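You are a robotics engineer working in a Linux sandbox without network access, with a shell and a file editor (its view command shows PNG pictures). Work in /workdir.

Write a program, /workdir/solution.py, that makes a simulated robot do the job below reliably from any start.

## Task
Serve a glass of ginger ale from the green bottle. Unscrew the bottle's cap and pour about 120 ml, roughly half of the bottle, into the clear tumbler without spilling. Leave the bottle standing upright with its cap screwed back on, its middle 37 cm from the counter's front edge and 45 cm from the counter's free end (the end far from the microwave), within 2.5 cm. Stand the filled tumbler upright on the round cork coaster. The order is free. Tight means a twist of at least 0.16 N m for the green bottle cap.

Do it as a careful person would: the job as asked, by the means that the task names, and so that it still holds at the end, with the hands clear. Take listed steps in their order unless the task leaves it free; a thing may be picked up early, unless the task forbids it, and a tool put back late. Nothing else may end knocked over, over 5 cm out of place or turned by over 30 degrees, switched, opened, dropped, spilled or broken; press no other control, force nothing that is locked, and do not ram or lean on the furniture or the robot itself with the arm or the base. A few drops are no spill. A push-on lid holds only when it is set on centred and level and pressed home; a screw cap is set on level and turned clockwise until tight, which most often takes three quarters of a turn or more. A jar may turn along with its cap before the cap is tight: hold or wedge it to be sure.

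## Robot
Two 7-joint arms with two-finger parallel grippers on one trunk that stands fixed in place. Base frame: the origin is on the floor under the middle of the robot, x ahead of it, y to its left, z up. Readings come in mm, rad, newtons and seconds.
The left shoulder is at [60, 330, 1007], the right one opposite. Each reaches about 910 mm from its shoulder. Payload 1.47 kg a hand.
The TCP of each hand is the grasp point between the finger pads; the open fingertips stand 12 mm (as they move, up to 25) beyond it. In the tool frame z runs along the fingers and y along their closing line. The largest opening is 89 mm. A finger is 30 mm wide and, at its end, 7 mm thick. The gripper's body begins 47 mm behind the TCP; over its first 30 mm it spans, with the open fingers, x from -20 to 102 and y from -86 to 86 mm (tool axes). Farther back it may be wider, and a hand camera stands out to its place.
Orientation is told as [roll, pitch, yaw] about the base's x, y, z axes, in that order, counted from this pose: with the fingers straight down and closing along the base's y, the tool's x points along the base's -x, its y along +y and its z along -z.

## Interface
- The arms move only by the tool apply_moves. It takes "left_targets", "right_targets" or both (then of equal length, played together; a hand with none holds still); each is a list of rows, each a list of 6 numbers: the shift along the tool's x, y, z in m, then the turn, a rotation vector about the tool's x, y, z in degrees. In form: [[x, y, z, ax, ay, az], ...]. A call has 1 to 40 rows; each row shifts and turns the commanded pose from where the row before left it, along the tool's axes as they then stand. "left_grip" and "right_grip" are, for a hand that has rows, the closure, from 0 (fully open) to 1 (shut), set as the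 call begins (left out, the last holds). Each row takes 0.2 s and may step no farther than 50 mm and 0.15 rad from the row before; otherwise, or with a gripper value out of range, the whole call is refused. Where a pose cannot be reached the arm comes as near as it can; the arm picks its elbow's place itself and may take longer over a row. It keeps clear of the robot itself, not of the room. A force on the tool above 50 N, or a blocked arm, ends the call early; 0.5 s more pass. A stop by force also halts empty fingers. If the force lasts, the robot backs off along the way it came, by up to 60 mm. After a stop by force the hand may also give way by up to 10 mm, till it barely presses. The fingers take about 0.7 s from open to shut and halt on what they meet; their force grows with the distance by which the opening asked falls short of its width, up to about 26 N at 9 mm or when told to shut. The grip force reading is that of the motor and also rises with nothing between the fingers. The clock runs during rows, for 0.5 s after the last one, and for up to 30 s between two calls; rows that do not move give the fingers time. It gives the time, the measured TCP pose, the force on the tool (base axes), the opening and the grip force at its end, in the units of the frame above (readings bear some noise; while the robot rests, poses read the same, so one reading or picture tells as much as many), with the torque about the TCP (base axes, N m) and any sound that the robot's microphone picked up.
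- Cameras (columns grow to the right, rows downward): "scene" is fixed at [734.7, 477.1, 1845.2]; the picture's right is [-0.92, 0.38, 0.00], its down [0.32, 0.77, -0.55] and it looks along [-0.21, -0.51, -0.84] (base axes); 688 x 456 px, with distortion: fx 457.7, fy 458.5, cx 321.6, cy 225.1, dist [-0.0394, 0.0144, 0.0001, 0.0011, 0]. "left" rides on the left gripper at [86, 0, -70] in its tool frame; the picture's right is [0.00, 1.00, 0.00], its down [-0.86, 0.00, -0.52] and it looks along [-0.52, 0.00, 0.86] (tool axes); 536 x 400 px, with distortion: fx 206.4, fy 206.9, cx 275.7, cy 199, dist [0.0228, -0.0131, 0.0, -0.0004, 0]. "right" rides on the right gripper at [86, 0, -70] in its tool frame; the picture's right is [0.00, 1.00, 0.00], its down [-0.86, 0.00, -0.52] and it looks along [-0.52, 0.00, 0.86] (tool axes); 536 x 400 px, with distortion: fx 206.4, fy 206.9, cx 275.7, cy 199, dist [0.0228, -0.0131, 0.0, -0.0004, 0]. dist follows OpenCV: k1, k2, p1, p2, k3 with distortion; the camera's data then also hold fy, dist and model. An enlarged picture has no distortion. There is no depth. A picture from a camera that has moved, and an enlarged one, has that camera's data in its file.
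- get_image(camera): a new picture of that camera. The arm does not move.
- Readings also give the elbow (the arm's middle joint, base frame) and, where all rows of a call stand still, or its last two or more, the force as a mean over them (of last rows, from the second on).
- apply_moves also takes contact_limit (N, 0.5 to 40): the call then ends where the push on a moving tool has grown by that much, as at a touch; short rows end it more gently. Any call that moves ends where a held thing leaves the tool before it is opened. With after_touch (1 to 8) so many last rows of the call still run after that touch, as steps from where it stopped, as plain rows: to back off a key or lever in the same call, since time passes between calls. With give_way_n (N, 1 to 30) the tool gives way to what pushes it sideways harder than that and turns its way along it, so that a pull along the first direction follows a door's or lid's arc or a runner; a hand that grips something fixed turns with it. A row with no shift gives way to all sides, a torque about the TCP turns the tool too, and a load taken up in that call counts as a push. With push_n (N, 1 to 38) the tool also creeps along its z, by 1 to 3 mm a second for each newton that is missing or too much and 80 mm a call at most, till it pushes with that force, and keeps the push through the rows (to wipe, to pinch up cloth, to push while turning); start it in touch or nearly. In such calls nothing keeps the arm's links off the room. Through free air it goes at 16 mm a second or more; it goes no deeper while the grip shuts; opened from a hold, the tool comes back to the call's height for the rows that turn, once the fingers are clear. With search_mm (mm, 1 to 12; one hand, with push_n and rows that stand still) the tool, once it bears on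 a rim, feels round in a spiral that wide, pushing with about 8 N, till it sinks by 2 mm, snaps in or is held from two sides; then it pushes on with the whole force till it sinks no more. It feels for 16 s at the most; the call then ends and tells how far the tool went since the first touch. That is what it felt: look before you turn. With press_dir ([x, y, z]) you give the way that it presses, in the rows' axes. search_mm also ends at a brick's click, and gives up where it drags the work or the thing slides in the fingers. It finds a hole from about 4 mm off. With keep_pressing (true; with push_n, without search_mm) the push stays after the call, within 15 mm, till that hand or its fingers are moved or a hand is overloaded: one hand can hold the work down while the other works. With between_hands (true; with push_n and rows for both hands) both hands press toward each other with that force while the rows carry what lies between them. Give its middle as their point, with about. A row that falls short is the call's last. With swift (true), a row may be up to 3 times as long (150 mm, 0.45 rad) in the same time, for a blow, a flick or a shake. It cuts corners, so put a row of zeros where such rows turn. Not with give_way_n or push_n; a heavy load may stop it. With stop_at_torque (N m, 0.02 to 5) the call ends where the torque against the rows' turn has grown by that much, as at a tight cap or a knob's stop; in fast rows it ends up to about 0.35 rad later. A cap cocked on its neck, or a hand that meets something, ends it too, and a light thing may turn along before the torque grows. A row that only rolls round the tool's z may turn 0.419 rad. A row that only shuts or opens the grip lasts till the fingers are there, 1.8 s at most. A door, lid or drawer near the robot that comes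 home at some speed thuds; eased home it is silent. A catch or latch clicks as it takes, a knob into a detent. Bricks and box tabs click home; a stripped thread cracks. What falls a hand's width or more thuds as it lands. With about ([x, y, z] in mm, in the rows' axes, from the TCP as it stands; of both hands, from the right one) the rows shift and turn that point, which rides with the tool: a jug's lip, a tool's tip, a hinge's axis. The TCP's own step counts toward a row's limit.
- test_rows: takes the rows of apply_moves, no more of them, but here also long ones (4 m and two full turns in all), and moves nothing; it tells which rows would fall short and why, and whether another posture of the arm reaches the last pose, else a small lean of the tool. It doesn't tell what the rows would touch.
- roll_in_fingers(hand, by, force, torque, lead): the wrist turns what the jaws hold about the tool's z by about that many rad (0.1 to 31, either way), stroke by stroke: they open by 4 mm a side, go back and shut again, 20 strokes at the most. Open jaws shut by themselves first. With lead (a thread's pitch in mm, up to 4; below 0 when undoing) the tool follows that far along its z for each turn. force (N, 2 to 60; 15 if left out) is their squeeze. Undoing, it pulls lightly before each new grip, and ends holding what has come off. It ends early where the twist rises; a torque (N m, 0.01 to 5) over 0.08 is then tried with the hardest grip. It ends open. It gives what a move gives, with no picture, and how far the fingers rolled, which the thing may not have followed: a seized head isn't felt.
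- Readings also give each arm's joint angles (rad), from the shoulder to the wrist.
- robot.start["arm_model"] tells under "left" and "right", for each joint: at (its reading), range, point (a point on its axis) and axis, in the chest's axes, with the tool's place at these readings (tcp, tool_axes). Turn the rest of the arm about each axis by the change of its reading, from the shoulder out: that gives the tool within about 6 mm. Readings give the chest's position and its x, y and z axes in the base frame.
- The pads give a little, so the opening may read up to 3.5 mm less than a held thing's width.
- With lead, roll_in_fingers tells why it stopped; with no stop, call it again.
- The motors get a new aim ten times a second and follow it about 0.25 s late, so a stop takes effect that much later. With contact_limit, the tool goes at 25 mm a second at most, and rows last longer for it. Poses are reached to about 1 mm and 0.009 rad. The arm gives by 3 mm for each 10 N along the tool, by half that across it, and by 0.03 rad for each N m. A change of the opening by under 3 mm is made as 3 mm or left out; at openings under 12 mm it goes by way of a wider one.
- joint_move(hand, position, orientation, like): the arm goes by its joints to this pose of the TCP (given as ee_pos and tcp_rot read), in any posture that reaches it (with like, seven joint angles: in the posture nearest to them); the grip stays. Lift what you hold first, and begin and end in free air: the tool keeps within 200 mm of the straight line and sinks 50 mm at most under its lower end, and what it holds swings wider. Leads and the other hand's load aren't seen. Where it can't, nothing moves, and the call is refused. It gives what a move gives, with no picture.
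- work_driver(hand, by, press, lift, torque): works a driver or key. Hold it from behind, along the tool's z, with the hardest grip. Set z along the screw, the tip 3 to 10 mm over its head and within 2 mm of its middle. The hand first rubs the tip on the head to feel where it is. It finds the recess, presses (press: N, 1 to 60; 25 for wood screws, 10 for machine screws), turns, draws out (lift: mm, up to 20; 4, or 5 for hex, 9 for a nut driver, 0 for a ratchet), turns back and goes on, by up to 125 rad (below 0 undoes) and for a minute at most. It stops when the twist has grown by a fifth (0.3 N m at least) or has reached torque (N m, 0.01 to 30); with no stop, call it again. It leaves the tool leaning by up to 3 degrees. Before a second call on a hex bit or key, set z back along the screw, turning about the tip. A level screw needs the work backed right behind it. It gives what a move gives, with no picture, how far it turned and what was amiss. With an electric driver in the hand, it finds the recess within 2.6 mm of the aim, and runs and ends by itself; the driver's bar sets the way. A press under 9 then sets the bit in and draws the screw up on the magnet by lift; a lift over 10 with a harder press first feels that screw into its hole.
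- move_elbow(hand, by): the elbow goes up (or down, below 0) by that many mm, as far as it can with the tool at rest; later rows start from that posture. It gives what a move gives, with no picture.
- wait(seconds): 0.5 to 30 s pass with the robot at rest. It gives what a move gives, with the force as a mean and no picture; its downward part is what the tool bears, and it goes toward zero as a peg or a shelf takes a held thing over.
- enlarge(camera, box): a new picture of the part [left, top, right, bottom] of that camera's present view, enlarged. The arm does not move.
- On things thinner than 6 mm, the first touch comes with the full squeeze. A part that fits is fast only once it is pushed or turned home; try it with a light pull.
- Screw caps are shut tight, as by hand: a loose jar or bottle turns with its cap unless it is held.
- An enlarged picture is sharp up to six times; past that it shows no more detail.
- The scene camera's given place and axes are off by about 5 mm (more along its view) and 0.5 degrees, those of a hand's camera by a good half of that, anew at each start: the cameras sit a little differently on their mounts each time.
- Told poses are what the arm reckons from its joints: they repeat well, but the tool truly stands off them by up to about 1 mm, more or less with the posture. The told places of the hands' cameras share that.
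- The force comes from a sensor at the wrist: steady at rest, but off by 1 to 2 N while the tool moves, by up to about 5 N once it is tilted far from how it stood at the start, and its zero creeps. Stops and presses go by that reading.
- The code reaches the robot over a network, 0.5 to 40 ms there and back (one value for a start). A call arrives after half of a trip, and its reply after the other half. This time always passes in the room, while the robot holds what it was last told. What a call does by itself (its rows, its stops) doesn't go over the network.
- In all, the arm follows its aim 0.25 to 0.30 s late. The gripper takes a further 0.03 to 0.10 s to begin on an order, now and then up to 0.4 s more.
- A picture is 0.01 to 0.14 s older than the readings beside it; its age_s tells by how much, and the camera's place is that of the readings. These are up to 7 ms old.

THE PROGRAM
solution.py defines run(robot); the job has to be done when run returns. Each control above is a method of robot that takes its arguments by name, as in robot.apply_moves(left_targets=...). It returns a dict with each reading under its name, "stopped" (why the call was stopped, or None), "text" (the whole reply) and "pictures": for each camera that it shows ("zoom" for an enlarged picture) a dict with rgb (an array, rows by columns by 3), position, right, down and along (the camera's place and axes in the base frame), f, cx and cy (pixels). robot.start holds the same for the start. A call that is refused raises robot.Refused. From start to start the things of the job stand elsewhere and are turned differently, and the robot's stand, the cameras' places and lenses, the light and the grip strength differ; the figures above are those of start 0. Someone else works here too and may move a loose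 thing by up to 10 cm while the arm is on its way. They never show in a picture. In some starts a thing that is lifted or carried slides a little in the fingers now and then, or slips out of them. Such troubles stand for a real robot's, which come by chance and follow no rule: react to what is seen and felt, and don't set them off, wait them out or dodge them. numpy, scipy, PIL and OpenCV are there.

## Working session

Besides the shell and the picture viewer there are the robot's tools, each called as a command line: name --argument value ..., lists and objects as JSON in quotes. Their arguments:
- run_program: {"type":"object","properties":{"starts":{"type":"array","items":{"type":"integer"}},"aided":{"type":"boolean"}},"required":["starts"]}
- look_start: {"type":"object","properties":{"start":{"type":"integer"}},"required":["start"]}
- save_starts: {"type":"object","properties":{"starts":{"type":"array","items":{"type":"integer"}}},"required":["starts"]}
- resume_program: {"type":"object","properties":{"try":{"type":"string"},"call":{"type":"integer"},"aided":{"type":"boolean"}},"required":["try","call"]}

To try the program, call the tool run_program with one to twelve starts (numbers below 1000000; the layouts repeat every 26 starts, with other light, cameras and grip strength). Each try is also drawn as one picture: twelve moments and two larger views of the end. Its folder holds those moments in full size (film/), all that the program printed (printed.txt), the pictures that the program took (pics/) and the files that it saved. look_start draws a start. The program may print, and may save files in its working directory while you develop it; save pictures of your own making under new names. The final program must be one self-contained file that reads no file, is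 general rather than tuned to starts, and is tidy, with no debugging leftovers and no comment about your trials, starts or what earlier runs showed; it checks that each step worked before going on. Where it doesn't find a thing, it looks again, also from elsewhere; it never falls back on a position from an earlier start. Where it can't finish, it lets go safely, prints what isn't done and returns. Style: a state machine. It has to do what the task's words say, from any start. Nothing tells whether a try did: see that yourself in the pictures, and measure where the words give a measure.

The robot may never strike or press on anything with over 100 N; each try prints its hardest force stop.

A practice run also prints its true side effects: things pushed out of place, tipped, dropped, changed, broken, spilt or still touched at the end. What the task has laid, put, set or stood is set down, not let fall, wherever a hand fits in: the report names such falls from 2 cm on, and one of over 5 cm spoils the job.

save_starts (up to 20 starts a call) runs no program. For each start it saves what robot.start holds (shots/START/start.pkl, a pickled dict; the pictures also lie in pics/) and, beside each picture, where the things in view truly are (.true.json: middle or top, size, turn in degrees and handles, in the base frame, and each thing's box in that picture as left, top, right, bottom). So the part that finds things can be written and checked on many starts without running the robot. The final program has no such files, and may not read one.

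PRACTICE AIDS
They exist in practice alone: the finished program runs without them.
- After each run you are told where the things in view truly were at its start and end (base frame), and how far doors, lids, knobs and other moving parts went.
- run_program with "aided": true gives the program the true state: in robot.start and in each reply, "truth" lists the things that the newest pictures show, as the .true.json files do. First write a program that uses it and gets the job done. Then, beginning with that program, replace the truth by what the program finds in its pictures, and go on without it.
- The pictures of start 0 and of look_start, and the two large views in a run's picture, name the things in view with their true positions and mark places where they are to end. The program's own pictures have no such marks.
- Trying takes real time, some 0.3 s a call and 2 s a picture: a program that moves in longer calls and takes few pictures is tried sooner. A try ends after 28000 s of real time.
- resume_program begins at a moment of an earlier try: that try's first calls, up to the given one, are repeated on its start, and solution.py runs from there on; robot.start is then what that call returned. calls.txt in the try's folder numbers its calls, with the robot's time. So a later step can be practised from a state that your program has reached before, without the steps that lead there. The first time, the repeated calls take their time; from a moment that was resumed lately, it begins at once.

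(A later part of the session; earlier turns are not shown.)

```bash
cd /workdir/dev; ls; wc -l src/*.py devlog.py; cat src/a_head.py; cat src/b_vision.py
```

```text
devlog.py
e1.py
e2.py
e3.py
e4.py
fitik.py
hand.py
lg.sh
lib0.py
load.py
mk.sh
mkres.py
prof.py
sheet.py
src
t_bot.py
t_cal.py
t_flow.py
t_flow2.py
t_lev.py
t_plan.py
t_rim.py
t_sil.py
t_vis.py
vs.py
ws.py
x1.py
x2.py
x3.py
  114 src/a_head.py
  381 src/b_vision.py
  368 src/c_plan.py
  134 src/d_body.py
  400 src/e_job.py
   92 devlog.py
 1489 total
"""Serve a glass of ginger ale: a state machine for a robot with two arms.

The tumbler is stood on the coaster.  One hand holds the bottle from the side while the other
takes the cap off and keeps it.  The pour is weighed at the wrist, the cap is screwed back on,
and the bottle is left at its place.  Lengths are in mm, in the robot's base frame.
"""
import collections
import copy
import functools
import itertools
import time
import types
import warnings

import cv2
import numpy as np
from scipy import ndimage
from scipy.optimize import least_squares
from scipy.spatial.transform import Rotation

# What the task asks for.
PORTION_ML = 120.0
PLACE_FROM_FRONT, PLACE_FROM_END = 370.0, 450.0
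TIGHT_NM = 0.16

# The things.  Heights count from a thing's foot, outlines are (height, radius).
COUNTER_HEIGHT, COUNTER_DEPTH = 925.0, 680.0
BOTTLE_BODY = np.array([(0, 23), (6, 27), (87, 27), (100, 26), (110, 23), (120, 17.3), (130, 12)])
BOTTLE_NECK = np.array([(130, 12.3), (149, 12.3)])
BOTTLE_CAP = np.array([(133, 14.5), (137.3, 15), (151, 15), (152, 14)])
BOTTLE_R, MOUTH_H, MOUTH_R, LABEL_TOP = 27.0, 149.0, 12.3, 91.0
RING_LOW, RING_TOP, RING_R = 133.0, 137.0, 14.5
CAP_R, CAP_H, CAP_TOP, THREAD_PITCH = 15.0, 15.0, 152.3, 3.0
TUMBLER_R, TUMBLER_H, RIM_R = 40.0, 92.0, 38.3
COASTER_R, COASTER_H = 50.0, 6.0

HANDS = ("left", "right")
OTHER = {"left": "right", "right": "left"}
SIDE = {"left": 1.0, "right": -1.0}
OPENING = 88.8
UP = np.array([0.0, 0.0, 1.0])
FINGERS_DOWN = np.diag([-1.0, 1.0, -1.0])


class Trouble(Exception):
    """A step has not worked."""


# ---------------------------------------------------------------------------- geometry

def turn(vector):
    """Rotation matrix of a rotation vector (or of a stack of them)."""
    return Rotation.from_rotvec(np.asarray(vector, float)).as_matrix()


def turn_of(matrix):
    """Rotation vector of a rotation matrix (or of a stack of them)."""
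    return Rotation.from_matrix(matrix).as_rotvec()


def norm(vector):
    return np.linalg.norm(vector, axis=-1)


def unit(vector):
    return vector / norm(vector)[..., None]


def heading(degrees):
    angle = np.radians(degrees)
    return np.stack([np.cos(angle), np.sin(angle), np.zeros_like(angle)], -1)


def at(xy, z):
    return np.array([xy[0], xy[1], z], float)


def bearing(vector):
    return np.degrees(np.arctan2(vector[..., 1], vector[..., 0]))


def aim(yaw, pitch):
    """Tool axes with the fingers along yaw, pitch degrees under level, and the camera on top."""
    ahead, pitch = heading(yaw), np.radians(pitch)[..., None]
    z = ahead * np.cos(pitch) - UP * np.sin(pitch)
    x = ahead * np.sin(pitch) + UP * np.cos(pitch)
    return np.stack([x, np.cross(z, x), z], -1)


def circle(radius, count=48):
    return radius * heading(np.arange(count) * 360.0 / count)


def box_points(low, high, spacing):
    """A lattice of points that fills a box."""
    ticks = [np.linspace(a, b, int(abs(b - a) // spacing) + 2) for a, b in zip(low, high)]
    return np.array(list(itertools.product(*ticks)))


def fingertip(width):
    """How far the fingertips stand beyond the TCP at this opening."""
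    return np.sqrt(55.0 ** 2 - (35.5 - (OPENING - width) / 2) ** 2) - 30.0


def hand_boxes(width):
    """Boxes in tool axes that hold the gripper at this opening; the last one is its camera."""
    half, tip = width / 2, fingertip(width)
    boxes = [((-22, -52, -90), (22, 52, -47)), ((-34, -52, -150), (34, 52, -90)),
             ((-55, -22, -122), (-30, 22, -83))]
    for s in (-1, 1):
        boxes += [((-16, s * half, tip - 42), (16, s * (half + 13), tip)),
                  ((-16, s * half, tip - 58), (16, s * (half + 26), tip - 42)),
                  ((-16, s * half, tip - 85), (16, s * (half + 42), tip - 58))]
    return boxes + [((72, -17, -100), (106, 17, -62))]


# ---------------------------------------------------------------------------- vision

class View:
    """A picture with its camera.  `mount` corrects the told place: 3 shifts, 3 turns."""

    def __init__(self, camera, picture, mount, solids=()):
        self.camera, self.mount = camera, mount
        self.rgb = np.asarray(picture["rgb"], np.uint8)
        self.focal = np.array([picture["f"], picture.get("fy") or picture["f"]])
        self.middle = np.array([picture["cx"], picture["cy"]])
        self.dist = np.array(picture["dist"] if picture.get("dist") is not None else [0.0] * 5)
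        self.told_place = np.array(picture["position"], float)
        axes = np.column_stack([picture["right"], picture["down"], picture["along"]])
        self.told_axes = Rotation.from_matrix(axes).as_matrix()
        self.mask(solids)

    def mask(self, solids):
        """Notes for each pixel how far the view is free of these convex clouds of points."""
        self.free = np.full(self.rgb.shape[:2], 1e5, np.float32)
        solids = [solid[self.rays(solid)[:, 2] > 8] for solid in solids]
        solids = [(self.rays(solid)[:, 2].min(), solid) for solid in solids if len(solid) > 2]
        for depth, solid in sorted(solids, key=lambda pair: -pair[0]):
            hull = cv2.convexHull(np.clip(self.project(solid), -9999, 9999).astype(np.int32))
            cv2.fillConvexPoly(self.free, hull, float(depth))

    def pose(self, mount=None):
        mount = self.mount if mount is None else mount
        return self.told_place + self.told_axes @ mount[:3], self.told_axes @ turn(mount[3:])

    @property
    def place(self):
        return self.pose()[0]

    def rays(self, points):
        """The points in the camera's own axes."""
        place, axes = self.pose()
        return (points - place) @ axes

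    def project(self, points):
        local = self.rays(points)
        z = np.maximum(local[..., 2], 1e-3)
        x, y = local[..., 0] / z, local[..., 1] / z
        k1, k2, p1, p2, k3 = self.dist
        r2 = np.minimum(x * x + y * y, 3.0)
        gain = 1 + r2 * (k1 + r2 * (k2 + r2 * k3))
        bent = np.stack([x * gain + 2 * p1 * x * y + p2 * (r2 + 2 * x * x),
                         y * gain + 2 * p2 * x * y + p1 * (r2 + 2 * y * y)], -1)
        return np.where(local[..., 2:] > 1, bent * self.focal + self.middle, -1e4)

    def sample(self, image, points):
        """The image's values where the points show, and whether they are in clear view."""
        pixels = np.clip(self.project(points), -1e4, 1e4).astype(np.float32)
        grid = pixels.reshape(-1, pixels.shape[-2], 2)
        values = cv2.remap(image, grid, None, cv2.INTER_LINEAR, borderMode=cv2.BORDER_REPLICATE)
        shape = pixels.shape[:-1]
        free = cv2.remap(self.free, grid, None, cv2.INTER_NEAREST).reshape(shape)
        return values.reshape(shape + image.shape[2:]), free > np.abs(self.rays(points)[..., 2])

    def shows(self, points):
        """The share of the points that are in clear view."""
        return self.sample(self.free, np.atleast_2d(points))[1].mean()

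    def pixel_mm(self, point):
        return max(self.rays(point)[2], 1.0) / self.focal[0]

    def grey(self):
        return np.log(self.rgb.astype(np.float32).mean(2) + 12)

    def green(self):
        """1 on green things, 0 on the rest."""
        r, g, b = np.moveaxis(self.rgb.astype(np.float32), 2, 0)
        return np.clip(((g - np.maximum(r, b)) / (g + 20) - 0.05) / 0.2, 0, 1)

    def glow(self):
        """How bright a green it is: the cap and its ring stand out from the clear plastic."""
        r, g, b = np.moveaxis(self.rgb.astype(np.float32), 2, 0)
        return np.maximum(g - np.maximum(r, b), 0) / 60

    def cork(self):
        """1 on cork, 0 on the counter."""
        r, g, b = np.moveaxis(blur(self.rgb.astype(np.float32), 0.8), 2, 0)
        return np.clip((np.minimum(2 * (g - b), 2 * r - g - b) / (r + 40) - 0.15) / 0.2, 0, 1)


def plan_grid(low, high, step, z):
    """Points of a level grid: x grows with the row, y with the column."""
    x, y = np.meshgrid(np.arange(low[0], high[0], step), np.arange(low[1], high[1], step),
                       indexing="ij")
    return np.stack([x, y, np.full_like(x, z)], -1).astype(np.float32)


def blur(image, sigma):
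    return cv2.GaussianBlur(np.asarray(image, np.float32), (0, 0), sigma)


def peak_offset(a, b, c):
    """Where the parabola through three values at -1, 0 and 1 has its top."""
    return 0.5 * (a - c) / min(a - 2 * b + c, -1e-9)


def top_of(score):
    return np.unravel_index(np.argmax(score), score.shape)


SURVEY_LOW, SURVEY_HIGH = np.array([200.0, -1000.0]), np.array([1100.0, 800.0])
MAP_STEP = 3.0


def texture_maps(views, z, step):
    """The views laid flat on the level z, with only their fine texture left."""
    grid = plan_grid(SURVEY_LOW, SURVEY_HIGH, step, z)
    maps = []
    for view in views:
        flat, seen = view.sample(blur(view.grey, 0.6), grid)
        maps.append((blur(flat, 1.6 / step) - blur(flat, 7.0 / step), seen))
    return grid, maps


def calibrate(views, mounts):
    """Fits the cameras' mounts and the counter's height so that its texture agrees in all views."""
    step, half, reach, level = 2.0, 14, 10, COUNTER_HEIGHT
    names = sorted(mounts)
    prior = np.concatenate([[3.5, 3.5, 8.0] + [0.006] * 3 if name == "scene" else
                            [2.0, 2.0, 4.0] + [0.0035] * 3 for name in names] + [[0.5]])
    grid, maps = texture_maps(views, level, step)
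    edge = half + reach
    whole = [ndimage.minimum_filter(seen, 2 * half + 9, mode="constant") for _, seen in maps]
    ends = [[] for _ in views]
    count = 0
    for a, b in itertools.combinations(range(len(views)), 2):
        for i, j in np.argwhere((whole[a] & whole[b])[edge:-edge:26, edge:-edge:26]) * 26 + edge:
            fit = cv2.matchTemplate(maps[b][0][i - edge:i + edge + 1, j - edge:j + edge + 1],
                                    maps[a][0][i - half:i + half + 1, j - half:j + half + 1],
                                    cv2.TM_CCOEFF_NORMED)
            u, v = top_of(fit)
            if fit[u, v] > 0.7 and 0 < min(u, v) and max(u, v) < 2 * reach:
                shift = np.array([u - reach + peak_offset(*fit[u - 1:u + 2, v]),
                                  v - reach + peak_offset(*fit[u, v - 1:v + 2]), 0.0])
                ends[a].append((count, 1, *grid[i, j]))
                ends[b].append((count, -1, *(grid[i, j] + step * shift)))
                count += 1
    if count < 60:
        raise Trouble("the counter's top does not show well enough in the pictures")
    sights = [(view, e[:, 0].astype(int), e[:, 1:2], view.rays(e[:, 2:]))
              for view, e in zip(views, map(np.array, ends)) if len(e)]

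    def misfit(scaled):
        x = scaled * prior
        gaps = np.zeros((count, 2))
        for view, index, sign, rays in sights:
            k = 6 * names.index(view.camera)
            place, axes = view.pose(x[k:k + 6])
            along = rays @ axes.T
            gaps[index] += sign * (place + along * (level + x[-1] - place[2]) / along[:, 2:])[:, :2]
        gaps /= (1 + (gaps ** 2).sum(1, keepdims=True) / 1.5 ** 2) ** 0.25
        return np.concatenate([gaps.ravel() / 2.5, scaled])

    found = least_squares(misfit, np.zeros(len(prior)), max_nfev=12).x * prior
    for k, name in enumerate(names):
        mounts[name][:] = found[6 * k:6 * k + 6]
    return level + found[-1]


def bare_top(views, z):
    """For each view, how well another one bears out its texture on the level z (-1: unseen)."""
    grid, maps = texture_maps(views, z, MAP_STEP)
    flats = [np.tanh(flat / 0.06) for flat, _ in maps]
    window = 8.0 / MAP_STEP
    power = [np.sqrt(blur(flat * flat, window)) + 0.02 for flat in flats]
    seen = [ndimage.minimum_filter(shown, 7) for _, shown in maps]
    agreement = np.full((len(views),) + grid.shape[:2], -1.0, np.float32)
    for a, b in itertools.combinations(range(len(views)), 2):
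        if norm(views[a].place - views[b].place) > 120:
            match = blur(flats[a] * flats[b], window) / (power[a] * power[b])
            match = np.where(seen[a] & seen[b], np.maximum(match, 0), -1)
            agreement[[a, b]] = np.maximum(agreement[[a, b]], match)
    return grid, agreement


def find_clutter(views, grid, agreement, corner):
    """The spots of the counter where something stands in front of its top in all views."""
    on_top = ((grid[..., :2] > corner[:2] + 8).all(-1)
              & (grid[..., 0] < corner[0] + COUNTER_DEPTH - 10))
    hidden, count = 0.3, 0.3
    for view, agrees in zip(views, agreement):
        eye = view.place
        for h in (5.0, 30.0, 55.0, 80.0):
            behind = eye + (grid + h * UP - eye) * (eye[2] - corner[2]) / (eye[2] - corner[2] - h)
            cells = np.moveaxis((behind[..., :2] - SURVEY_LOW) / MAP_STEP, -1, 0)
            value = ndimage.map_coordinates(np.where(on_top, agrees, -1), cells, order=0, cval=-1)
            hidden, count = hidden + ((value >= 0) & (value < 0.68)), count + (value >= 0)
    return ndimage.binary_opening((hidden > 0.72 * count) & on_top, np.ones((5, 5)))


def find_corner(views, grid, agreement):
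    """The corner between the counter's front edge and its free end."""
    near = grid[:, 0, 0] < 850
    best = agreement.max(0)
    votes = np.where(best >= 0, np.clip(best - 0.5, -0.2, 0.2), 0)[near]
    beyond = votes[::-1, ::-1].cumsum(0).cumsum(1)[::-1, ::-1]
    corner = grid[top_of(beyond)].astype(float)
    offsets = np.arange(-30.0, 31.0)
    for axis, length in ((0, 1000.0), (1, 550.0)):
        across, along = np.eye(3)[axis], np.eye(3)[1 - axis]
        band = (corner + offsets[:, None, None] * across
                + np.arange(30.0, length, 2.0)[:, None] * along)
        profile = np.zeros(len(offsets) - 4)
        for view in views:
            colours, seen = view.sample(np.log(view.rgb.astype(np.float32) + 12), band)
            seen = seen.all(0)
            if view.place[axis] > corner[axis] + 40 and seen.sum() > 40:
                steps = (colours[4:] - colours[:-4])[:, seen]
                runs = np.array_split(steps, seen.sum() // 30, 1)
                profile += sum(norm(run.mean(1)) for run in runs)
        if not profile.any() or profile.max() < 2 * np.median(profile):
            raise Trouble("an edge of the counter does not show")
        corner[axis] += offsets[2 + np.argmax(profile)]
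    return corner


def best_offset(score, reach, finest, axes=np.eye(3)[:2]):
    """The shift along these axes that scores best, sought from coarse to fine, and its score."""
    found, count = np.zeros(3), 21 if len(axes) < 3 else 11
    while True:
        ticks = np.linspace(-reach, reach, count)
        shifts = found + np.array(list(itertools.product(ticks, repeat=len(axes)))) @ axes
        step = ticks[1] - ticks[0]
        scores = score(shifts, step)
        found = shifts[np.argmax(scores)]
        if step <= finest:
            return found, scores.max()
        reach, count = 1.5 * step, 9


def edge_score(views, channel, outline, foot, slack=0.5):
    """Scores shifts of a thing by the step of a channel across its outline in the views.

    outline(eye) gives points and outward normals for an eye that stands so from the foot,
    true to within slack.
    """
    parts = [(view, *outline(view.place - foot)) for view in views]

    def score(shifts, step):
        total, count = 0.0, 0.0
        for view, points, normals in parts:
            pixel = view.pixel_mm(foot + points.mean(0))
            width = max(step, 1.2 * pixel, slack)
            image = blur(getattr(view, channel), max(0.5, 0.6 * width / pixel))
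            places = foot + shifts[:, None] + points
            inner, seen = view.sample(image, places - width * normals)
            outer, also = view.sample(image, places + width * normals)
            weight = (seen & also)[len(shifts) // 2] / (1 + pixel)
            total, count = total + (inner - outer) @ weight, count + weight.sum()
        return total / max(count, 5.0)
    return score


def disc_outline(radius, height):
    return lambda eye: (circle(radius) + height * UP, circle(1.0))


def bottle_outline(eye, capped=True, lowest=-1.0):
    """The bottle's silhouette from a height up, put together from those of its convex parts."""
    along = unit(BOTTLE_BODY[-1, 0] / 2 * UP - eye)
    right = unit(np.cross(along, UP + 1e-3 * heading(30.0)))
    plane = np.array([right, np.cross(along, right)])

    def flat(points):
        return (1000 * (points - eye) @ plane.T / ((points - eye) @ along)[:, None]).astype(np.float32)

    hulls = []
    for part in (BOTTLE_BODY, BOTTLE_CAP if capped else BOTTLE_NECK):
        cloud = np.vstack([circle(r) + h * UP for h, r in part])
        hulls.append(cloud[cv2.convexHull(flat(cloud), returnPoints=False)[:, 0]])
    points, normals = [], []
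    for corners, other in zip(hulls, map(flat, hulls[::-1])):
        loop = np.vstack([corners, corners[:1]])
        way = np.concatenate([[0], np.cumsum(norm(np.diff(loop, axis=0)))])
        rim = np.column_stack([np.interp(np.arange(0, way[-1], 2.0), way, v) for v in loop.T])
        out = unit(np.cross(np.roll(rim, -1, 0) - np.roll(rim, 1, 0), rim - eye))
        keep = [cv2.pointPolygonTest(other, spot.tolist(), False) < 0 for spot in flat(rim + 2 * out)]
        keep &= rim[:, 2] > lowest
        points.append(rim[keep])
        normals.append(out[keep])
    return np.vstack(points), np.vstack(normals)


def rim_score(views, foot):
    """Scores shifts of the tumbler by the thin dark line of its rim."""
    rim = foot + TUMBLER_H * UP + circle(RIM_R, 72)

    def score(shifts, step):
        total, count = 0.0, 0.0
        for view in views:
            pixel = view.pixel_mm(rim.mean(0))
            across = unit(np.cross(np.cross(UP, circle(1.0, 72)), rim - view.place))
            across *= max(2.3, 1.6 * pixel, 1.3 * step)
            image = blur(view.grey, max(0.4, 0.5 * step / pixel, 0.5 / pixel))
            (inner, _), (line, seen), (outer, _) = (
                view.sample(image, rim + shifts[:, None] + k * across) for k in (-1, 0, 1))
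            dip = 0.25 * np.minimum(inner, outer) + 0.375 * (inner + outer) - line
            weight = seen / (0.5 + pixel)
            total, count = total + (np.tanh(dip / 0.15) * weight).sum(1), count + weight.sum(1)
        return total / (count + 12.0)
    return score


def vote(views, grid, channel):
    """The mean of a channel over the views that show each spot, and how many do."""
    samples = [view.sample(getattr(view, channel), grid) for view in views]
    count = sum(seen.astype(np.float32) for _, seen in samples)
    return sum(values * seen for values, seen in samples) / (count + 0.2)


def spot_bottle(views, low, high, z):
    """The likeliest feet for the bottle within these bounds, some way apart."""
    grid, feet = plan_grid(low, high, 3.0, z), []
    score = sum(blur(vote(views, grid + h * UP, "green"), 3.0) ** 2 * (1 if 0 < h < CAP_TOP else -0.5)
                for h in (-50, 8, 20, 85, 100, 125, 145, 180))
    while len(feet) < 4 and score.max() > 0:
        feet.append(grid[top_of(score)].astype(float))
        score[norm(grid - feet[-1]) < 50] = 0
    return feet or [at((low + high) / 2, z)]


def spot_coaster(views, low, high, z):
    grid = plan_grid(low - 90, high + 90, 3.0, z + COASTER_H)
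    away = norm(plan_grid((-69, -69), (70, 70), 3.0, 0.0))
    inside, around = away < COASTER_R - 3, (away > COASTER_R + 4) & (away < COASTER_R + 19)
    kernel = inside / inside.sum() - around / around.sum()
    score = cv2.filter2D(vote(views, grid, "cork"), -1, kernel)[30:-30, 30:-30]
    return [grid[30:-30, 30:-30][top_of(score)] - COASTER_H * UP]


def spot_tumbler(views, low, high, z):
    """The likeliest feet for the tumbler: where thin dark lines run round a circle."""
    step, rim = 1.5, 32
    grid = plan_grid(low - rim * step, high + rim * step, step, z + TUMBLER_H)
    lines, count = np.zeros((4,) + grid.shape[:2], np.float32), 0.0
    for view in views:
        flat, seen = view.sample(view.grey, grid)
        weight = ndimage.minimum_filter(seen, 5) / (0.5 + view.rays(grid)[..., 2].clip(100)
                                                    / view.focal[0]).astype(np.float32)
        for k, (di, dj) in enumerate(((2, 0), (2, 2), (0, 2), (-2, 2))):
            one, other = np.roll(flat, (di, dj), (0, 1)), np.roll(flat, (-di, -dj), (0, 1))
            lines[k] += weight * np.tanh(((one + other) / 2 - flat) / 0.1)
        count = count + weight
    offsets = plan_grid((-rim * step,) * 2, (rim * step + 1,) * 2, step, 0.0)
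    ring = np.exp(-0.5 * ((norm(offsets) - RIM_R) / 1.2) ** 2)
    octant = np.round(np.arctan2(offsets[..., 1], offsets[..., 0]) / (np.pi / 4)) % 4
    score = sum(cv2.filter2D(lines[k] / np.sqrt(count + 0.3), -1, ring * (octant == k))
                for k in range(4))[rim:-rim, rim:-rim]
    peaks = np.argwhere(score == ndimage.maximum_filter(score, 15))
    peaks = peaks[np.argsort(-score[tuple(peaks.T)])[:3]]
    return [grid[i + rim, j + rim] - TUMBLER_H * UP for i, j in peaks]


def find_thing(name, views, low, high, z, capped=True):
    """Likely feet of a thing between two corners on the level z, the best first.

    Each comes with a score, which is 1 or more where the thing plainly shows.
    """
    if name == "bottle":
        outline = functools.partial(bottle_outline, capped=capped)
        fits = [(foot, *best_offset(edge_score(views, "green", outline, foot, 1.5), 40, 0.3), 0.35)
                for foot in spot_bottle(views, low, high, z)]
    elif name == "coaster":
        outline = disc_outline(COASTER_R, COASTER_H / 2)
        fits = [(foot, *best_offset(edge_score(views, "cork", outline, foot), 10, 0.3), 0.2)
                for foot in spot_coaster(views, low, high, z)]
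    else:
        fits = [(foot, *best_offset(rim_score(views, foot), 5, 0.3), 0.3)
                for foot in spot_tumbler(views, low, high, z)]
    return sorted(((foot + shift, score / enough) for foot, shift, score, enough in fits),
                  key=lambda fit: -fit[1])
```

```bash
cd /workdir/dev; cat src/c_plan.py; cat src/d_body.py
```

```text
# ---------------------------------------------------------------------------- planning

Grip = collections.namedtuple("Grip", "height pitch width cost")
Leg = collections.namedtuple("Leg", "place axes width without load", defaults=(OPENING, (), 0.0))

HOLDER, CAPPER = "right", "left"
BODY_GRIP = Grip(61.0, 5.0, 52.0, 0.0)
GRIPS = {"bottle": [BODY_GRIP] + [Grip(155.0, pitch, 30.0, 6.0) for pitch in (25.0, 45.0, 65.0)],
         "tumbler": [Grip(74.0, pitch, 79.0, abs(pitch - 50) / 30) for pitch in (30, 50, 70, 88)]}
SIZES = {"bottle": (BOTTLE_R, CAP_TOP), "tumbler": (TUMBLER_R, TUMBLER_H)}
CAP_GRIP_H, CAP_OPENING, CAP_LOOK_H = 164.0, 46.0, 210.0
STANDOFF, LIFT, FREE_H, CLUTTER_H = 80.0, 26.0, 225.0, 190.0
WRIST_REACH = 635.0

# Postures to start from; mirrored poses of the two arms have the same joint angles.
SEEDS = np.array([[0.5, -0.05, -0.25, 1.45, 0.0, 1.74, 0.25],
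                  [-0.4, 0.55, 0.1, 1.8, 1.65, 1.4, -2.35],
                  [-0.8, 0.75, 0.7, 1.7, 1.2, 1.4, -1.9],
                  [0.9, 0.55, -0.1, 1.8, -1.65, 1.4, 2.35]])

# The way of the bottle's lip: tilt, distance short of the tumbler's middle, height over its rim.
LIP_WAY = np.array([(0, 100, 83), (22, 64, 82), (45, 24, 62), (60, 19, 39), (80, 15, 23),
                    (95, 13, 17), (115, 11, 17)], float)


class Arm:
    """One arm's kinematics, for stacks of postures."""

    def __init__(self, model, chest_place, chest_axes):
        chest = np.array(chest_axes, float)
        self.zero = np.array(model["at"])
        self.low, self.high = np.array(model["range"]).T
        self.pivots = np.array(model["point"]) @ chest + chest_place
        self.hinges = unit(np.array(model["axis"]) @ chest)
        self.tcp = np.array(model["tcp"]) @ chest + chest_place
        self.axes = Rotation.from_matrix((np.array(model["tool_axes"]) @ chest).T).as_matrix()
        self.shoulder = self.pivots[1]

    def forward(self, q):
        """The tool's place and axes, and each joint's pivot and hinge."""
        axes, shift = np.tile(np.eye(3), (len(q), 1, 1)), np.zeros((len(q), 3))
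        pivots, hinges = [], []
        for angle, pivot, hinge in zip((q - self.zero).T, self.pivots, self.hinges):
            pivots.append(axes @ pivot + shift)
            hinges.append(axes @ hinge)
            axes = axes @ turn(angle[:, None] * hinge)
            shift = pivots[-1] - axes @ pivot
        return axes @ self.tcp + shift, axes @ self.axes, np.stack(pivots, 1), np.stack(hinges, 1)

    def solve(self, q, place, axes, rounds):
        """Postures that reach the poses with the least change, and by how many mm they miss."""
        for k in range(rounds + 1):
            tcp, tool, pivots, hinges = self.forward(q)
            error = np.hstack([(place - tcp) / 300, turn_of(axes @ tool.transpose(0, 2, 1))])
            if k == rounds:
                return q, 300 * norm(error)
            rates = np.concatenate([np.cross(hinges, tcp[:, None] - pivots) / 300, hinges], 2)
            gram = rates.transpose(0, 2, 1) @ rates + 5e-4 * np.eye(6)
            change = (rates @ np.linalg.solve(gram, error[..., None]))[..., 0]
            change /= np.maximum(np.abs(change).max(1, keepdims=True) / 0.4, 1)
            q = np.clip(q + change, self.low, self.high)

    def balls(self, q):
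        """Middles of the balls that hold the arm's links; their radii are BALL_RADII."""
        tcp, tool, pivots, hinges = self.forward(q)
        elbow, wrist = pivots[:, 3], pivots[:, 4]
        middles = [(self.shoulder + elbow) / 2, elbow]
        middles += [wrist - back * hinges[:, 4] for back in (300, 225, 150, 75)]
        middles += [wrist + aside * hinges[:, 5] for aside in (-55, 55)]
        middles += [tcp + tool @ point for point in ((0, 0, -255), (0, 0, -210), (0, 0, -165),
                                                     (0, 0, -110), (89, 0, -81), (0, 0, -35))]
        return np.stack(middles, 1)


BALL_RADII = np.array([60, 65, 55, 50, 48, 48, 48, 48, 45, 45, 45, 62, 30, 65], float)
LINKS = 11


@functools.lru_cache(maxsize=None)
def hand_points(width):
    return np.vstack([box_points(low, high, 45.0) for low, high in hand_boxes(width)])


class World:
    """The counter, the clutter on it, and where the things of the job stand."""

    def __init__(self, corner, clutter, feet):
        self.corner, self.top, self.feet = corner, corner[2], feet
        self.goal = corner + (PLACE_FROM_FRONT, PLACE_FROM_END, 0)
        grid = plan_grid(SURVEY_LOW, SURVEY_HIGH, MAP_STEP, self.top)
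        for foot in feet.values():
            clutter = clutter & (norm((grid - foot)[..., :2]) > 75)
        self.to_clutter = np.maximum(ndimage.distance_transform_edt(~clutter) * MAP_STEP - 22, 0)

    def inside(self, points):
        """How far inside the counter's front edge and free end."""
        return (points[..., :2] - self.corner[:2]).min(-1)

    def clearance(self, points, without=()):
        """Distance from points to the wall, the clutter and the things."""
        height = points[..., 2] - self.top
        cells = np.clip((points[..., :2] - SURVEY_LOW) / MAP_STEP + 0.5, 0,
                        np.array(self.to_clutter.shape) - 1).astype(int)
        gap = np.hypot(self.to_clutter[cells[..., 0], cells[..., 1]],
                       np.maximum(height - CLUTTER_H, 0))
        gap = np.minimum(gap, self.corner[0] + COUNTER_DEPTH - points[..., 0])
        for name, (radius, tall) in SIZES.items():
            if name not in without:
                away = points - self.feet[name]
                gap = np.minimum(gap, np.hypot(np.maximum(norm(away[..., :2]) - radius, 0),
                                               np.maximum(away[..., 2] - tall, 0)))
        return gap

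    def above(self, points):
        """Distance from points to the counter."""
        return np.hypot(np.minimum(self.inside(points), 0), np.maximum(points[..., 2] - self.top, 0))

    def room(self, points, without=()):
        """The radius that is free round spots of the counter."""
        spots = points * (1, 1, 0) + self.top * UP
        return np.minimum(self.clearance(spots, without), self.inside(spots))

    def free_spots(self, name, low, high, step):
        """Spots of the bare counter where this thing could stand."""
        spots = plan_grid(low, high, step, self.top).reshape(-1, 3).astype(float)
        radius = SIZES[name][0]
        return spots[(self.room(spots, (name,)) > radius + 45)
                     & (norm(spots - self.feet["coaster"]) > radius + COASTER_R + 15)]

    def supposing(self, **feet):
        other = copy.copy(self)
        other.feet = {**self.feet, **feet}
        return other


def strain(value, least, easy):
    """A cost that grows as value sinks from easy to least, and is endless below that."""
    return np.where(value < least, np.inf, np.maximum((easy - value) / (easy - least), 0) ** 2)


def posture_cost(arm, q, world, others, leg):
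    """How awkward postures are: near a joint's end, the arm's full reach, or anything else."""
    tcp, tool, pivots, _ = arm.forward(q)
    balls = arm.balls(q)
    points = tcp[:, None] + hand_points(leg.width) @ tool.transpose(0, 2, 1)
    links = np.minimum(world.clearance(balls, leg.without), world.above(balls)) - BALL_RADII
    costs = [3 * strain(np.minimum(q - arm.low, arm.high - q).min(1), 0.1, 0.45),
             3 * strain(WRIST_REACH - norm(pivots[:, 4] - arm.shoulder), 0, 50),
             4 * strain(links[:, :LINKS].min(1), 6, 35),
             4 * strain(world.clearance(points, leg.without).min(1), 7, 45),
             strain(world.above(points).min(1), 6, 12),
             3 * strain((norm(balls[:, :, None] - others) - BALL_RADII
                         - BALL_RADII[:, None]).min((1, 2)), 5, 60),
             3 * strain((norm(balls[:, 6:, None] - balls[:, None, :2]) - BALL_RADII[6:, None]
                         - BALL_RADII[:2]).min((1, 2)), 10, 60),
             3 * strain(norm((balls[:, 6:] - arm.shoulder)[..., :2]).min(1), 150, 220)]
    if leg.load:
        costs.append(4 * strain(world.room(tcp, leg.without) - leg.load, 0, 45))
    return sum(costs)


def rehearse(arm, q, cost, legs, world, others):
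    """Follows the legs from a stack of postures as the arm would.  Gives end postures and costs."""
    q, cost = q.copy(), cost + np.zeros(len(q))
    for leg in legs:
        live = np.flatnonzero(np.isfinite(cost))
        if not len(live):
            break
        place, axes, _, _ = arm.forward(q[live])
        shift = np.broadcast_to(leg.place, (len(q), 3))[live] - place
        swing = turn_of(np.broadcast_to(leg.axes, (len(q), 3, 3))[live] @ axes.transpose(0, 2, 1))
        count = int(max(norm(shift).max() / 35, norm(swing).max() / 0.2)) + 1
        worst = np.zeros(len(live))
        for share in np.linspace(0, 1, count + 1)[1:]:
            k = np.flatnonzero(np.isfinite(worst))
            if not len(k):
                break
            moved, miss = arm.solve(q[live[k]], place[k] + share * shift[k],
                                    turn(share * swing[k]) @ axes[k], 2)
            jump = np.abs(moved - q[live[k]]).max(1)
            worst[k] = np.maximum(worst[k], posture_cost(arm, moved, world, others, leg)
                                  + strain(-miss, -3, -2) + 3 * strain(-jump, -0.6, -0.3))
            q[live[k]] = moved
        cost[live] += worst
    return q, cost


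def enter(arm, seeds, leg, world, others):
    """Postures in which the arm stands at a leg's end, and their costs."""
    q, miss = arm.solve(seeds, leg.place, leg.axes, 18)
    return q, posture_cost(arm, q, world, others, leg) + strain(-miss, -2, -1)


def choices(**options):
    """Every combination of the options, as arrays of equal length."""
    picks = np.array(list(itertools.product(*(range(len(v)) for v in options.values()))))
    picks = picks.reshape(-1, len(options)).T
    return types.SimpleNamespace(**{name: np.asarray(values, float)[pick]
                                    for (name, values), pick in zip(options.items(), picks)})


def reach_legs(world, name, foot, grip, yaw):
    """From free air down to the place before a thing, and on to the grip."""
    axes, grasp = aim(yaw, grip.pitch), foot + grip.height * UP
    ready = grasp - STANDOFF * axes[..., 2]
    entry = ready + np.maximum(world.top + FREE_H - ready[..., 2:], 0) * UP
    return [Leg(entry, axes), Leg(ready, axes), Leg(grasp, axes, OPENING, (name,))]


def carry_legs(name, grip, stops):
    """Lifted, past stops of (foot, yaw), and down at the last."""
    level = np.maximum(stops[0][0][..., 2:], stops[-1][0][..., 2:]) + LIFT
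    places = [foot * (1, 1, 0) + level * UP for foot, _ in stops] + [stops[-1][0]]
    yaws = [yaw for _, yaw in stops] + [stops[-1][1]]
    return [Leg(place + grip.height * UP, aim(yaw, grip.pitch), grip.width, (name,), SIZES[name][0])
            for place, yaw in zip(places, yaws)]


def pour_leg(tumbler, yaw, tilt, mouth=None):
    """The holder's pose with the bottle tilted over the tumbler.

    mouth is where the bottle's mouth lies from the TCP, in the axes of the upright grip.
    """
    upright, ahead = aim(yaw, BODY_GRIP.pitch), heading(yaw)
    toward = np.cross(ahead, UP)
    offset = (MOUTH_H - BODY_GRIP.height) * UP if mouth is None else upright @ mouth
    short, over = (np.interp(tilt, LIP_WAY[:, 0], column) for column in LIP_WAY.T[1:])
    tip = turn(np.radians(tilt) * ahead)
    lip = tumbler - short * toward + (TUMBLER_H + over) * UP
    place = lip - np.einsum("...ij,...j->...i", tip, offset + MOUTH_R * toward)
    return Leg(place, tip @ upright, BODY_GRIP.width, ("bottle", "tumbler"))


def pour_legs(tumbler, yaw):
    beside = pour_leg(tumbler, yaw, 0)._replace(without=("bottle",), load=BOTTLE_R)
    return [beside] + [pour_leg(tumbler, yaw, tilt) for tilt in (22, 45, 60, 80, 102)]


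def cap_leg(foot, height, yaw):
    return Leg(foot + height * UP, aim(yaw, 90.0), CAP_OPENING, ("bottle",))


class Planner:
    """Plans by rehearsing many ways at once.  The arm that does not work waits, parked."""

    def __init__(self, arms):
        self.arms = arms
        self.parked = {hand: self.posture(hand, (350, 520, 1215), 30, 90) for hand in HANDS}
        self.others = {hand: arms[OTHER[hand]].balls(self.parked[OTHER[hand]][None])[0]
                       for hand in HANDS}

    def posture(self, hand, place, yaw, pitch):
        """A plain posture for a pose given for the left hand, and mirrored for the right."""
        place = np.multiply(place, (1, SIDE[hand], 1))
        return self.arms[hand].solve(SEEDS[:1], place, aim(SIDE[hand] * yaw, pitch), 40)[0][0]

    def swing_cost(self, world, hand, start, end, others=None):
        """The cost of going from one posture to another by the joints."""
        arm, share = self.arms[hand], np.linspace(0, 1, 25)[1:, None]
        q = start + share * (end - start)
        tcp = arm.forward(np.vstack([start, q]))[0]
        astray = norm(tcp[1:] - tcp[0] - share * (tcp[-1] - tcp[0])).max()
        sinks = min(tcp[0, 2], tcp[-1, 2]) - tcp[:, 2].min()
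        cost = posture_cost(arm, q, world, self.others[hand] if others is None else others,
                            Leg(None, None)).max()
        return cost + strain(-astray, -190, -140) + strain(-sinks, -45, -25)

    def pick(self, world, hand, postures, costs):
        """The cheapest way that the arm can swing into from where it is parked."""
        order = np.argsort(costs)[:12]
        totals = [costs[k] + self.swing_cost(world, hand, self.parked[hand], postures[k])
                  if np.isfinite(costs[k]) else np.inf for k in order]
        return order[np.argmin(totals)], min(totals)

    def transfer(self, world, name, target, hands=HANDS, grips=None):
        """The best way for one hand to stand a thing at the target, or None."""
        foot, best = world.feet[name], None
        aside = np.cross(UP, unit((target - foot) * (1, 1, 0) + (1e-6, 0, 0)))
        after = world.supposing(**{name: target})
        for bends in ([0.0], [-220.0, -150.0, -90.0, 90.0, 150.0, 220.0]):
            for grip, hand in itertools.product(grips or GRIPS[name], hands):
                if best and best.cost < grip.cost + 1:
                    continue
                arm, others = self.arms[hand], self.others[hand]
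                slants = -SIDE[hand] * (np.arange(20, 120, 15) if grip is BODY_GRIP
                                        else np.arange(-60, 61, 30))
                c = choices(seed=SEEDS, first=slants, last=slants, bend=bends)
                first = bearing(foot - arm.shoulder) + c.first
                last = bearing(target - arm.shoulder) + c.last
                via = (foot + target) / 2 + c.bend[:, None] * aside
                stops = [(foot, first), (via, (first + last) / 2), (target, last)]
                legs = reach_legs(world, name, foot, grip, first) + carry_legs(name, grip, stops)
                q, cost = enter(arm, c.seed, legs[0], world, others)
                end, cost = rehearse(arm, q, cost, legs[1:], world, others)
                entry, ready, _ = reach_legs(world, name, target, grip, last)
                _, cost = rehearse(arm, end, cost, [ready._replace(without=(name,)), entry],
                                   after, others)
                cost += grip.cost + np.abs(first - last) / 90 + np.abs(c.bend) / 100
                k, total = self.pick(world, hand, q, cost)
                if total < (best.cost if best else np.inf):
                    best = types.SimpleNamespace(hand=hand, grip=grip, first=first[k], last=last[k],
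                                                 via=via[k], posture=q[k], cost=total)
            if best and best.cost < 12:
                break
        return best

    def pourings(self, world, sites):
        """The yaws of the holder, and what pouring so would cost at each site of the tumbler."""
        arm, others, yaws = self.arms[HOLDER], self.others[HOLDER], np.arange(12.0, 135, 12)
        c = choices(seed=SEEDS[1:3], site=sites, yaw=yaws)
        legs = [leg._replace(without=("bottle", "tumbler")) for leg in pour_legs(c.site, c.yaw)]
        q, cost = enter(arm, c.seed, legs[0], world, others)
        cost = rehearse(arm, q, cost, legs[1:], world, others)[1]
        return yaws, cost.reshape(2, len(sites), len(yaws)).min(0)

    def serving(self, world):
        """Where the bottle is opened and how it is held and poured into the tumbler, or None."""
        holder, capper, others = self.arms[HOLDER], self.arms[CAPPER], self.others[HOLDER]
        tumbler = world.feet["tumbler"]
        yaws, (cost,) = self.pourings(world, [tumbler])
        yaws = [yaws[k] for k in np.argsort(cost)[:4] if np.isfinite(cost[k])]
        if not yaws:
            return None

        stations = np.vstack([world.feet["bottle"],
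                              world.free_spots("bottle", (430, -240), (640, 330), 30)])
        legs = [cap_leg(stations, h, bearing(stations - capper.shoulder))
                for h in (FREE_H + 10, CAP_GRIP_H)]
        capping, merit = rehearse(capper, np.tile(self.parked[CAPPER], (len(stations), 1)), 0.0,
                                  legs, world, self.others[CAPPER])
        merit += norm(stations - pour_leg(tumbler, yaws[0], 0).place) / 100
        merit[1:] += 8
        picks = [k for k in np.argsort(merit)[:30] if np.isfinite(merit[k])]
        if not picks:
            return None

        c = choices(seed=SEEDS[1:3], pick=picks, slant=np.arange(25, 105, 15), yaw=yaws)
        pick = c.pick.astype(int)
        foot = stations[pick]
        first = bearing(foot - holder.shoulder) + c.slant
        legs = [leg._replace(without=("bottle",))
                for leg in reach_legs(world, "bottle", foot, BODY_GRIP, first)]
        q, cost = enter(holder, c.seed, legs[0], world, others)
        held, cost = rehearse(holder, q, cost + merit[pick] + np.abs(first - c.yaw) / 60, legs[1:],
                              world, others)
        apart = norm(holder.balls(held)[:, :, None] - capper.balls(capping[pick])[:, None, :LINKS])
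        cost += 3 * strain((apart - BALL_RADII[:, None] - BALL_RADII[:LINKS]).min((1, 2)), 20, 80)
        legs = carry_legs("bottle", BODY_GRIP, [(foot, first)])[:1] + pour_legs(tumbler, c.yaw)
        k, total = self.pick(world, HOLDER, q, rehearse(holder, held, cost, legs, world, others)[1])
        if not np.isfinite(total):
            return None
        return types.SimpleNamespace(hand=HOLDER, grip=BODY_GRIP, station=foot[k], first=first[k],
                                     yaw=c.yaw[k], posture=q[k], cost=total)

    def sites(self, world):
        """Places to fill the tumbler at, the best first."""
        free = world.free_spots("tumbler", (540, -20), (690, 260), 70)
        free = free[norm(free - world.feet["bottle"]) > 130]
        cost = self.pourings(world, free)[1].min(1) + norm(free - (580, 120, world.top)) / 100
        offers = [(world.feet["tumbler"], 0.5), (world.feet["coaster"] + COASTER_H * UP, 0.0)]
        rated = []
        for site, extra in offers + [(free[k], 3.0) for k in np.argsort(cost)[:2]]:
            serving = self.serving(world.supposing(tumbler=site))
            if serving:
                rated.append((serving.cost + extra, site))
        return [site for _, site in sorted(rated, key=lambda pair: pair[0])]


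# ---------------------------------------------------------------------------- the robot

class Body:
    """The robot's controls, in terms of poses in the base frame."""

    def __init__(self, robot):
        self.robot, self.now = robot, robot.start
        self.arms = {hand: Arm(self.now["arm_model"][hand], self.now["chest position"],
                               self.now["chest axes"]) for hand in HANDS}
        self.mounts = {camera: np.zeros(6) for camera in HANDS + ("scene",)}
        self.first_views = {camera: self.view(camera, self.now["pictures"][camera])
                            for camera in self.mounts}
        self.first_poses = {hand: self.pose(hand) for hand in HANDS}

    def call(self, control, **arguments):
        try:
            self.now = {**self.now, **getattr(self.robot, control)(**arguments)}
        except self.robot.Refused as refusal:
            raise Trouble(f"{control} was refused: {refusal}") from refusal
        return self.now

    def pose(self, hand):
        axes = Rotation.from_euler("xyz", self.now[hand + "_tcp_rot"]).as_matrix() @ FINGERS_DOWN
        return np.array(self.now[hand + "_ee_pos"], float), axes

    def posture(self, hand):
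        return np.array(self.now[hand + "_joint angles"], float)

    def width(self, hand):
        return self.now[hand + "_width"]

    def rows(self, hand, legs, step, swing):
        """The rows that take the tool past the ends of the legs."""
        (place, axes), rows = self.pose(hand), []
        for leg in legs:
            twist = turn_of(axes.T @ leg.axes)
            count = int(max(norm(leg.place - place) / step, norm(twist) / swing)) + 1
            for k in range(count):
                shift = (axes @ turn(twist * k / count)).T @ (leg.place - place) / count
                rows.append([*(shift / 1000).tolist(), *np.degrees(twist / count).tolist()])
            place, axes = leg.place, leg.axes
        return rows

    def play(self, hand, rows, **options):
        """Plays rows; tells why they were stopped, or None."""
        for k in range(0, len(rows), 40):
            if self.call("apply_moves", **{hand + "_targets": rows[k:k + 40]}, **options)["stopped"]:
                break
        return self.now["stopped"]

    def move(self, hand, legs, step=45.0, swing=0.14, **options):
        """Moves the tool along the legs, and checks that it has arrived."""
        stopped = self.play(hand, self.rows(hand, legs, step, swing), **options)
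        place, axes = self.pose(hand)
        if stopped or norm(place - legs[-1].place) > 6 or norm(turn_of(axes.T @ legs[-1].axes)) > 0.06:
            raise Trouble(f"the {hand} hand has not arrived ({stopped or 'it fell short'})")

    def shifted(self, hand, shift):
        place, axes = self.pose(hand)
        return Leg(place + shift, axes)

    def roll(self, hand, angle):
        """Rolls the tool about its own z."""
        count = int(abs(angle) / 0.41) + 1
        if self.play(hand, [[0.0] * 5 + [float(np.degrees(angle)) / count]] * count):
            raise Trouble(f"the {hand} hand was stopped as it rolled")

    def grip(self, hand, width):
        self.play(hand, [[0.0] * 6], **{hand + "_grip": float(1 - width / OPENING)})
        return self.width(hand)

    def go(self, hand, posture):
        """Takes the arm to a posture by its joints."""
        if np.abs(self.posture(hand) - posture).max() < 0.03:
            return
        (place,), (axes,), _, _ = self.arms[hand].forward(posture[None])
        with warnings.catch_warnings():
            warnings.simplefilter("ignore")
            angles = Rotation.from_matrix(axes @ FINGERS_DOWN).as_euler("xyz")
        self.call("joint_move", hand=hand, position=place.tolist(), orientation=angles.tolist(),
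                  like=posture.tolist())
        if self.now["stopped"] or norm(self.pose(hand)[0] - place) > 10:
            raise Trouble(f"the {hand} arm has not reached its posture")

    def bears(self, hand, seconds=0.5):
        """The downward force on the resting tool."""
        return -self.call("wait", seconds=seconds)[hand + "_mean force"][2]

    def solids(self, camera):
        """Clouds of points on the parts of the robot that can hide things from a camera."""
        solids = []
        for hand in HANDS:
            place, axes = self.pose(hand)
            boxes = hand_boxes(self.width(hand))
            for low, high in boxes[:-1] if hand == camera else boxes:
                points = box_points(np.minimum(low, high) - 1, np.maximum(low, high) + 1, 20.0)
                solids.append(place + points @ axes.T)
            if hand != camera:
                ball = unit(box_points((-1, -1, -1), (1, 1, 1), 0.9))
                middles = self.arms[hand].balls(self.posture(hand)[None])[0]
                solids += [middle + radius * ball
                           for middle, radius in zip(middles[:LINKS], BALL_RADII)]
        return solids

    def view(self, camera, picture):
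        return View(camera, picture, self.mounts[camera], self.solids(camera))

    def look(self, camera):
        return self.view(camera, self.call("get_image", camera=camera)["pictures"][camera])

    def outlook(self, camera):
        """What a camera would take in now, without a new picture."""
        view = copy.copy(self.first_views[camera])
        if camera in HANDS:
            (old_place, old_axes), (place, axes) = self.first_poses[camera], self.pose(camera)
            view.told_place = place + axes @ old_axes.T @ (view.told_place - old_place)
            view.told_axes = axes @ old_axes.T @ view.told_axes
        view.mask(self.solids(camera))
        return view

    def zoom(self, camera, points):
        """An enlarged picture of the part of a camera's view that holds the points."""
        view = self.outlook(camera)
        size = np.array(view.free.shape[::-1])
        pixels = view.project(points[view.rays(points)[:, 2] > 15])
        if not len(pixels):
            return self.look(camera)
        low, high = np.clip(pixels.min(0), 0, size), np.clip(pixels.max(0), 0, size)
        span = size * np.clip(((high - low) / size).max(), 1 / 6, 1)
        low = np.clip((low + high - span) / 2, 0, size - span)
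        box = [int(v) for v in (*low, *(low + span))]
        return self.view(camera, self.call("enlarge", camera=camera, box=box)["pictures"]["zoom"])
```

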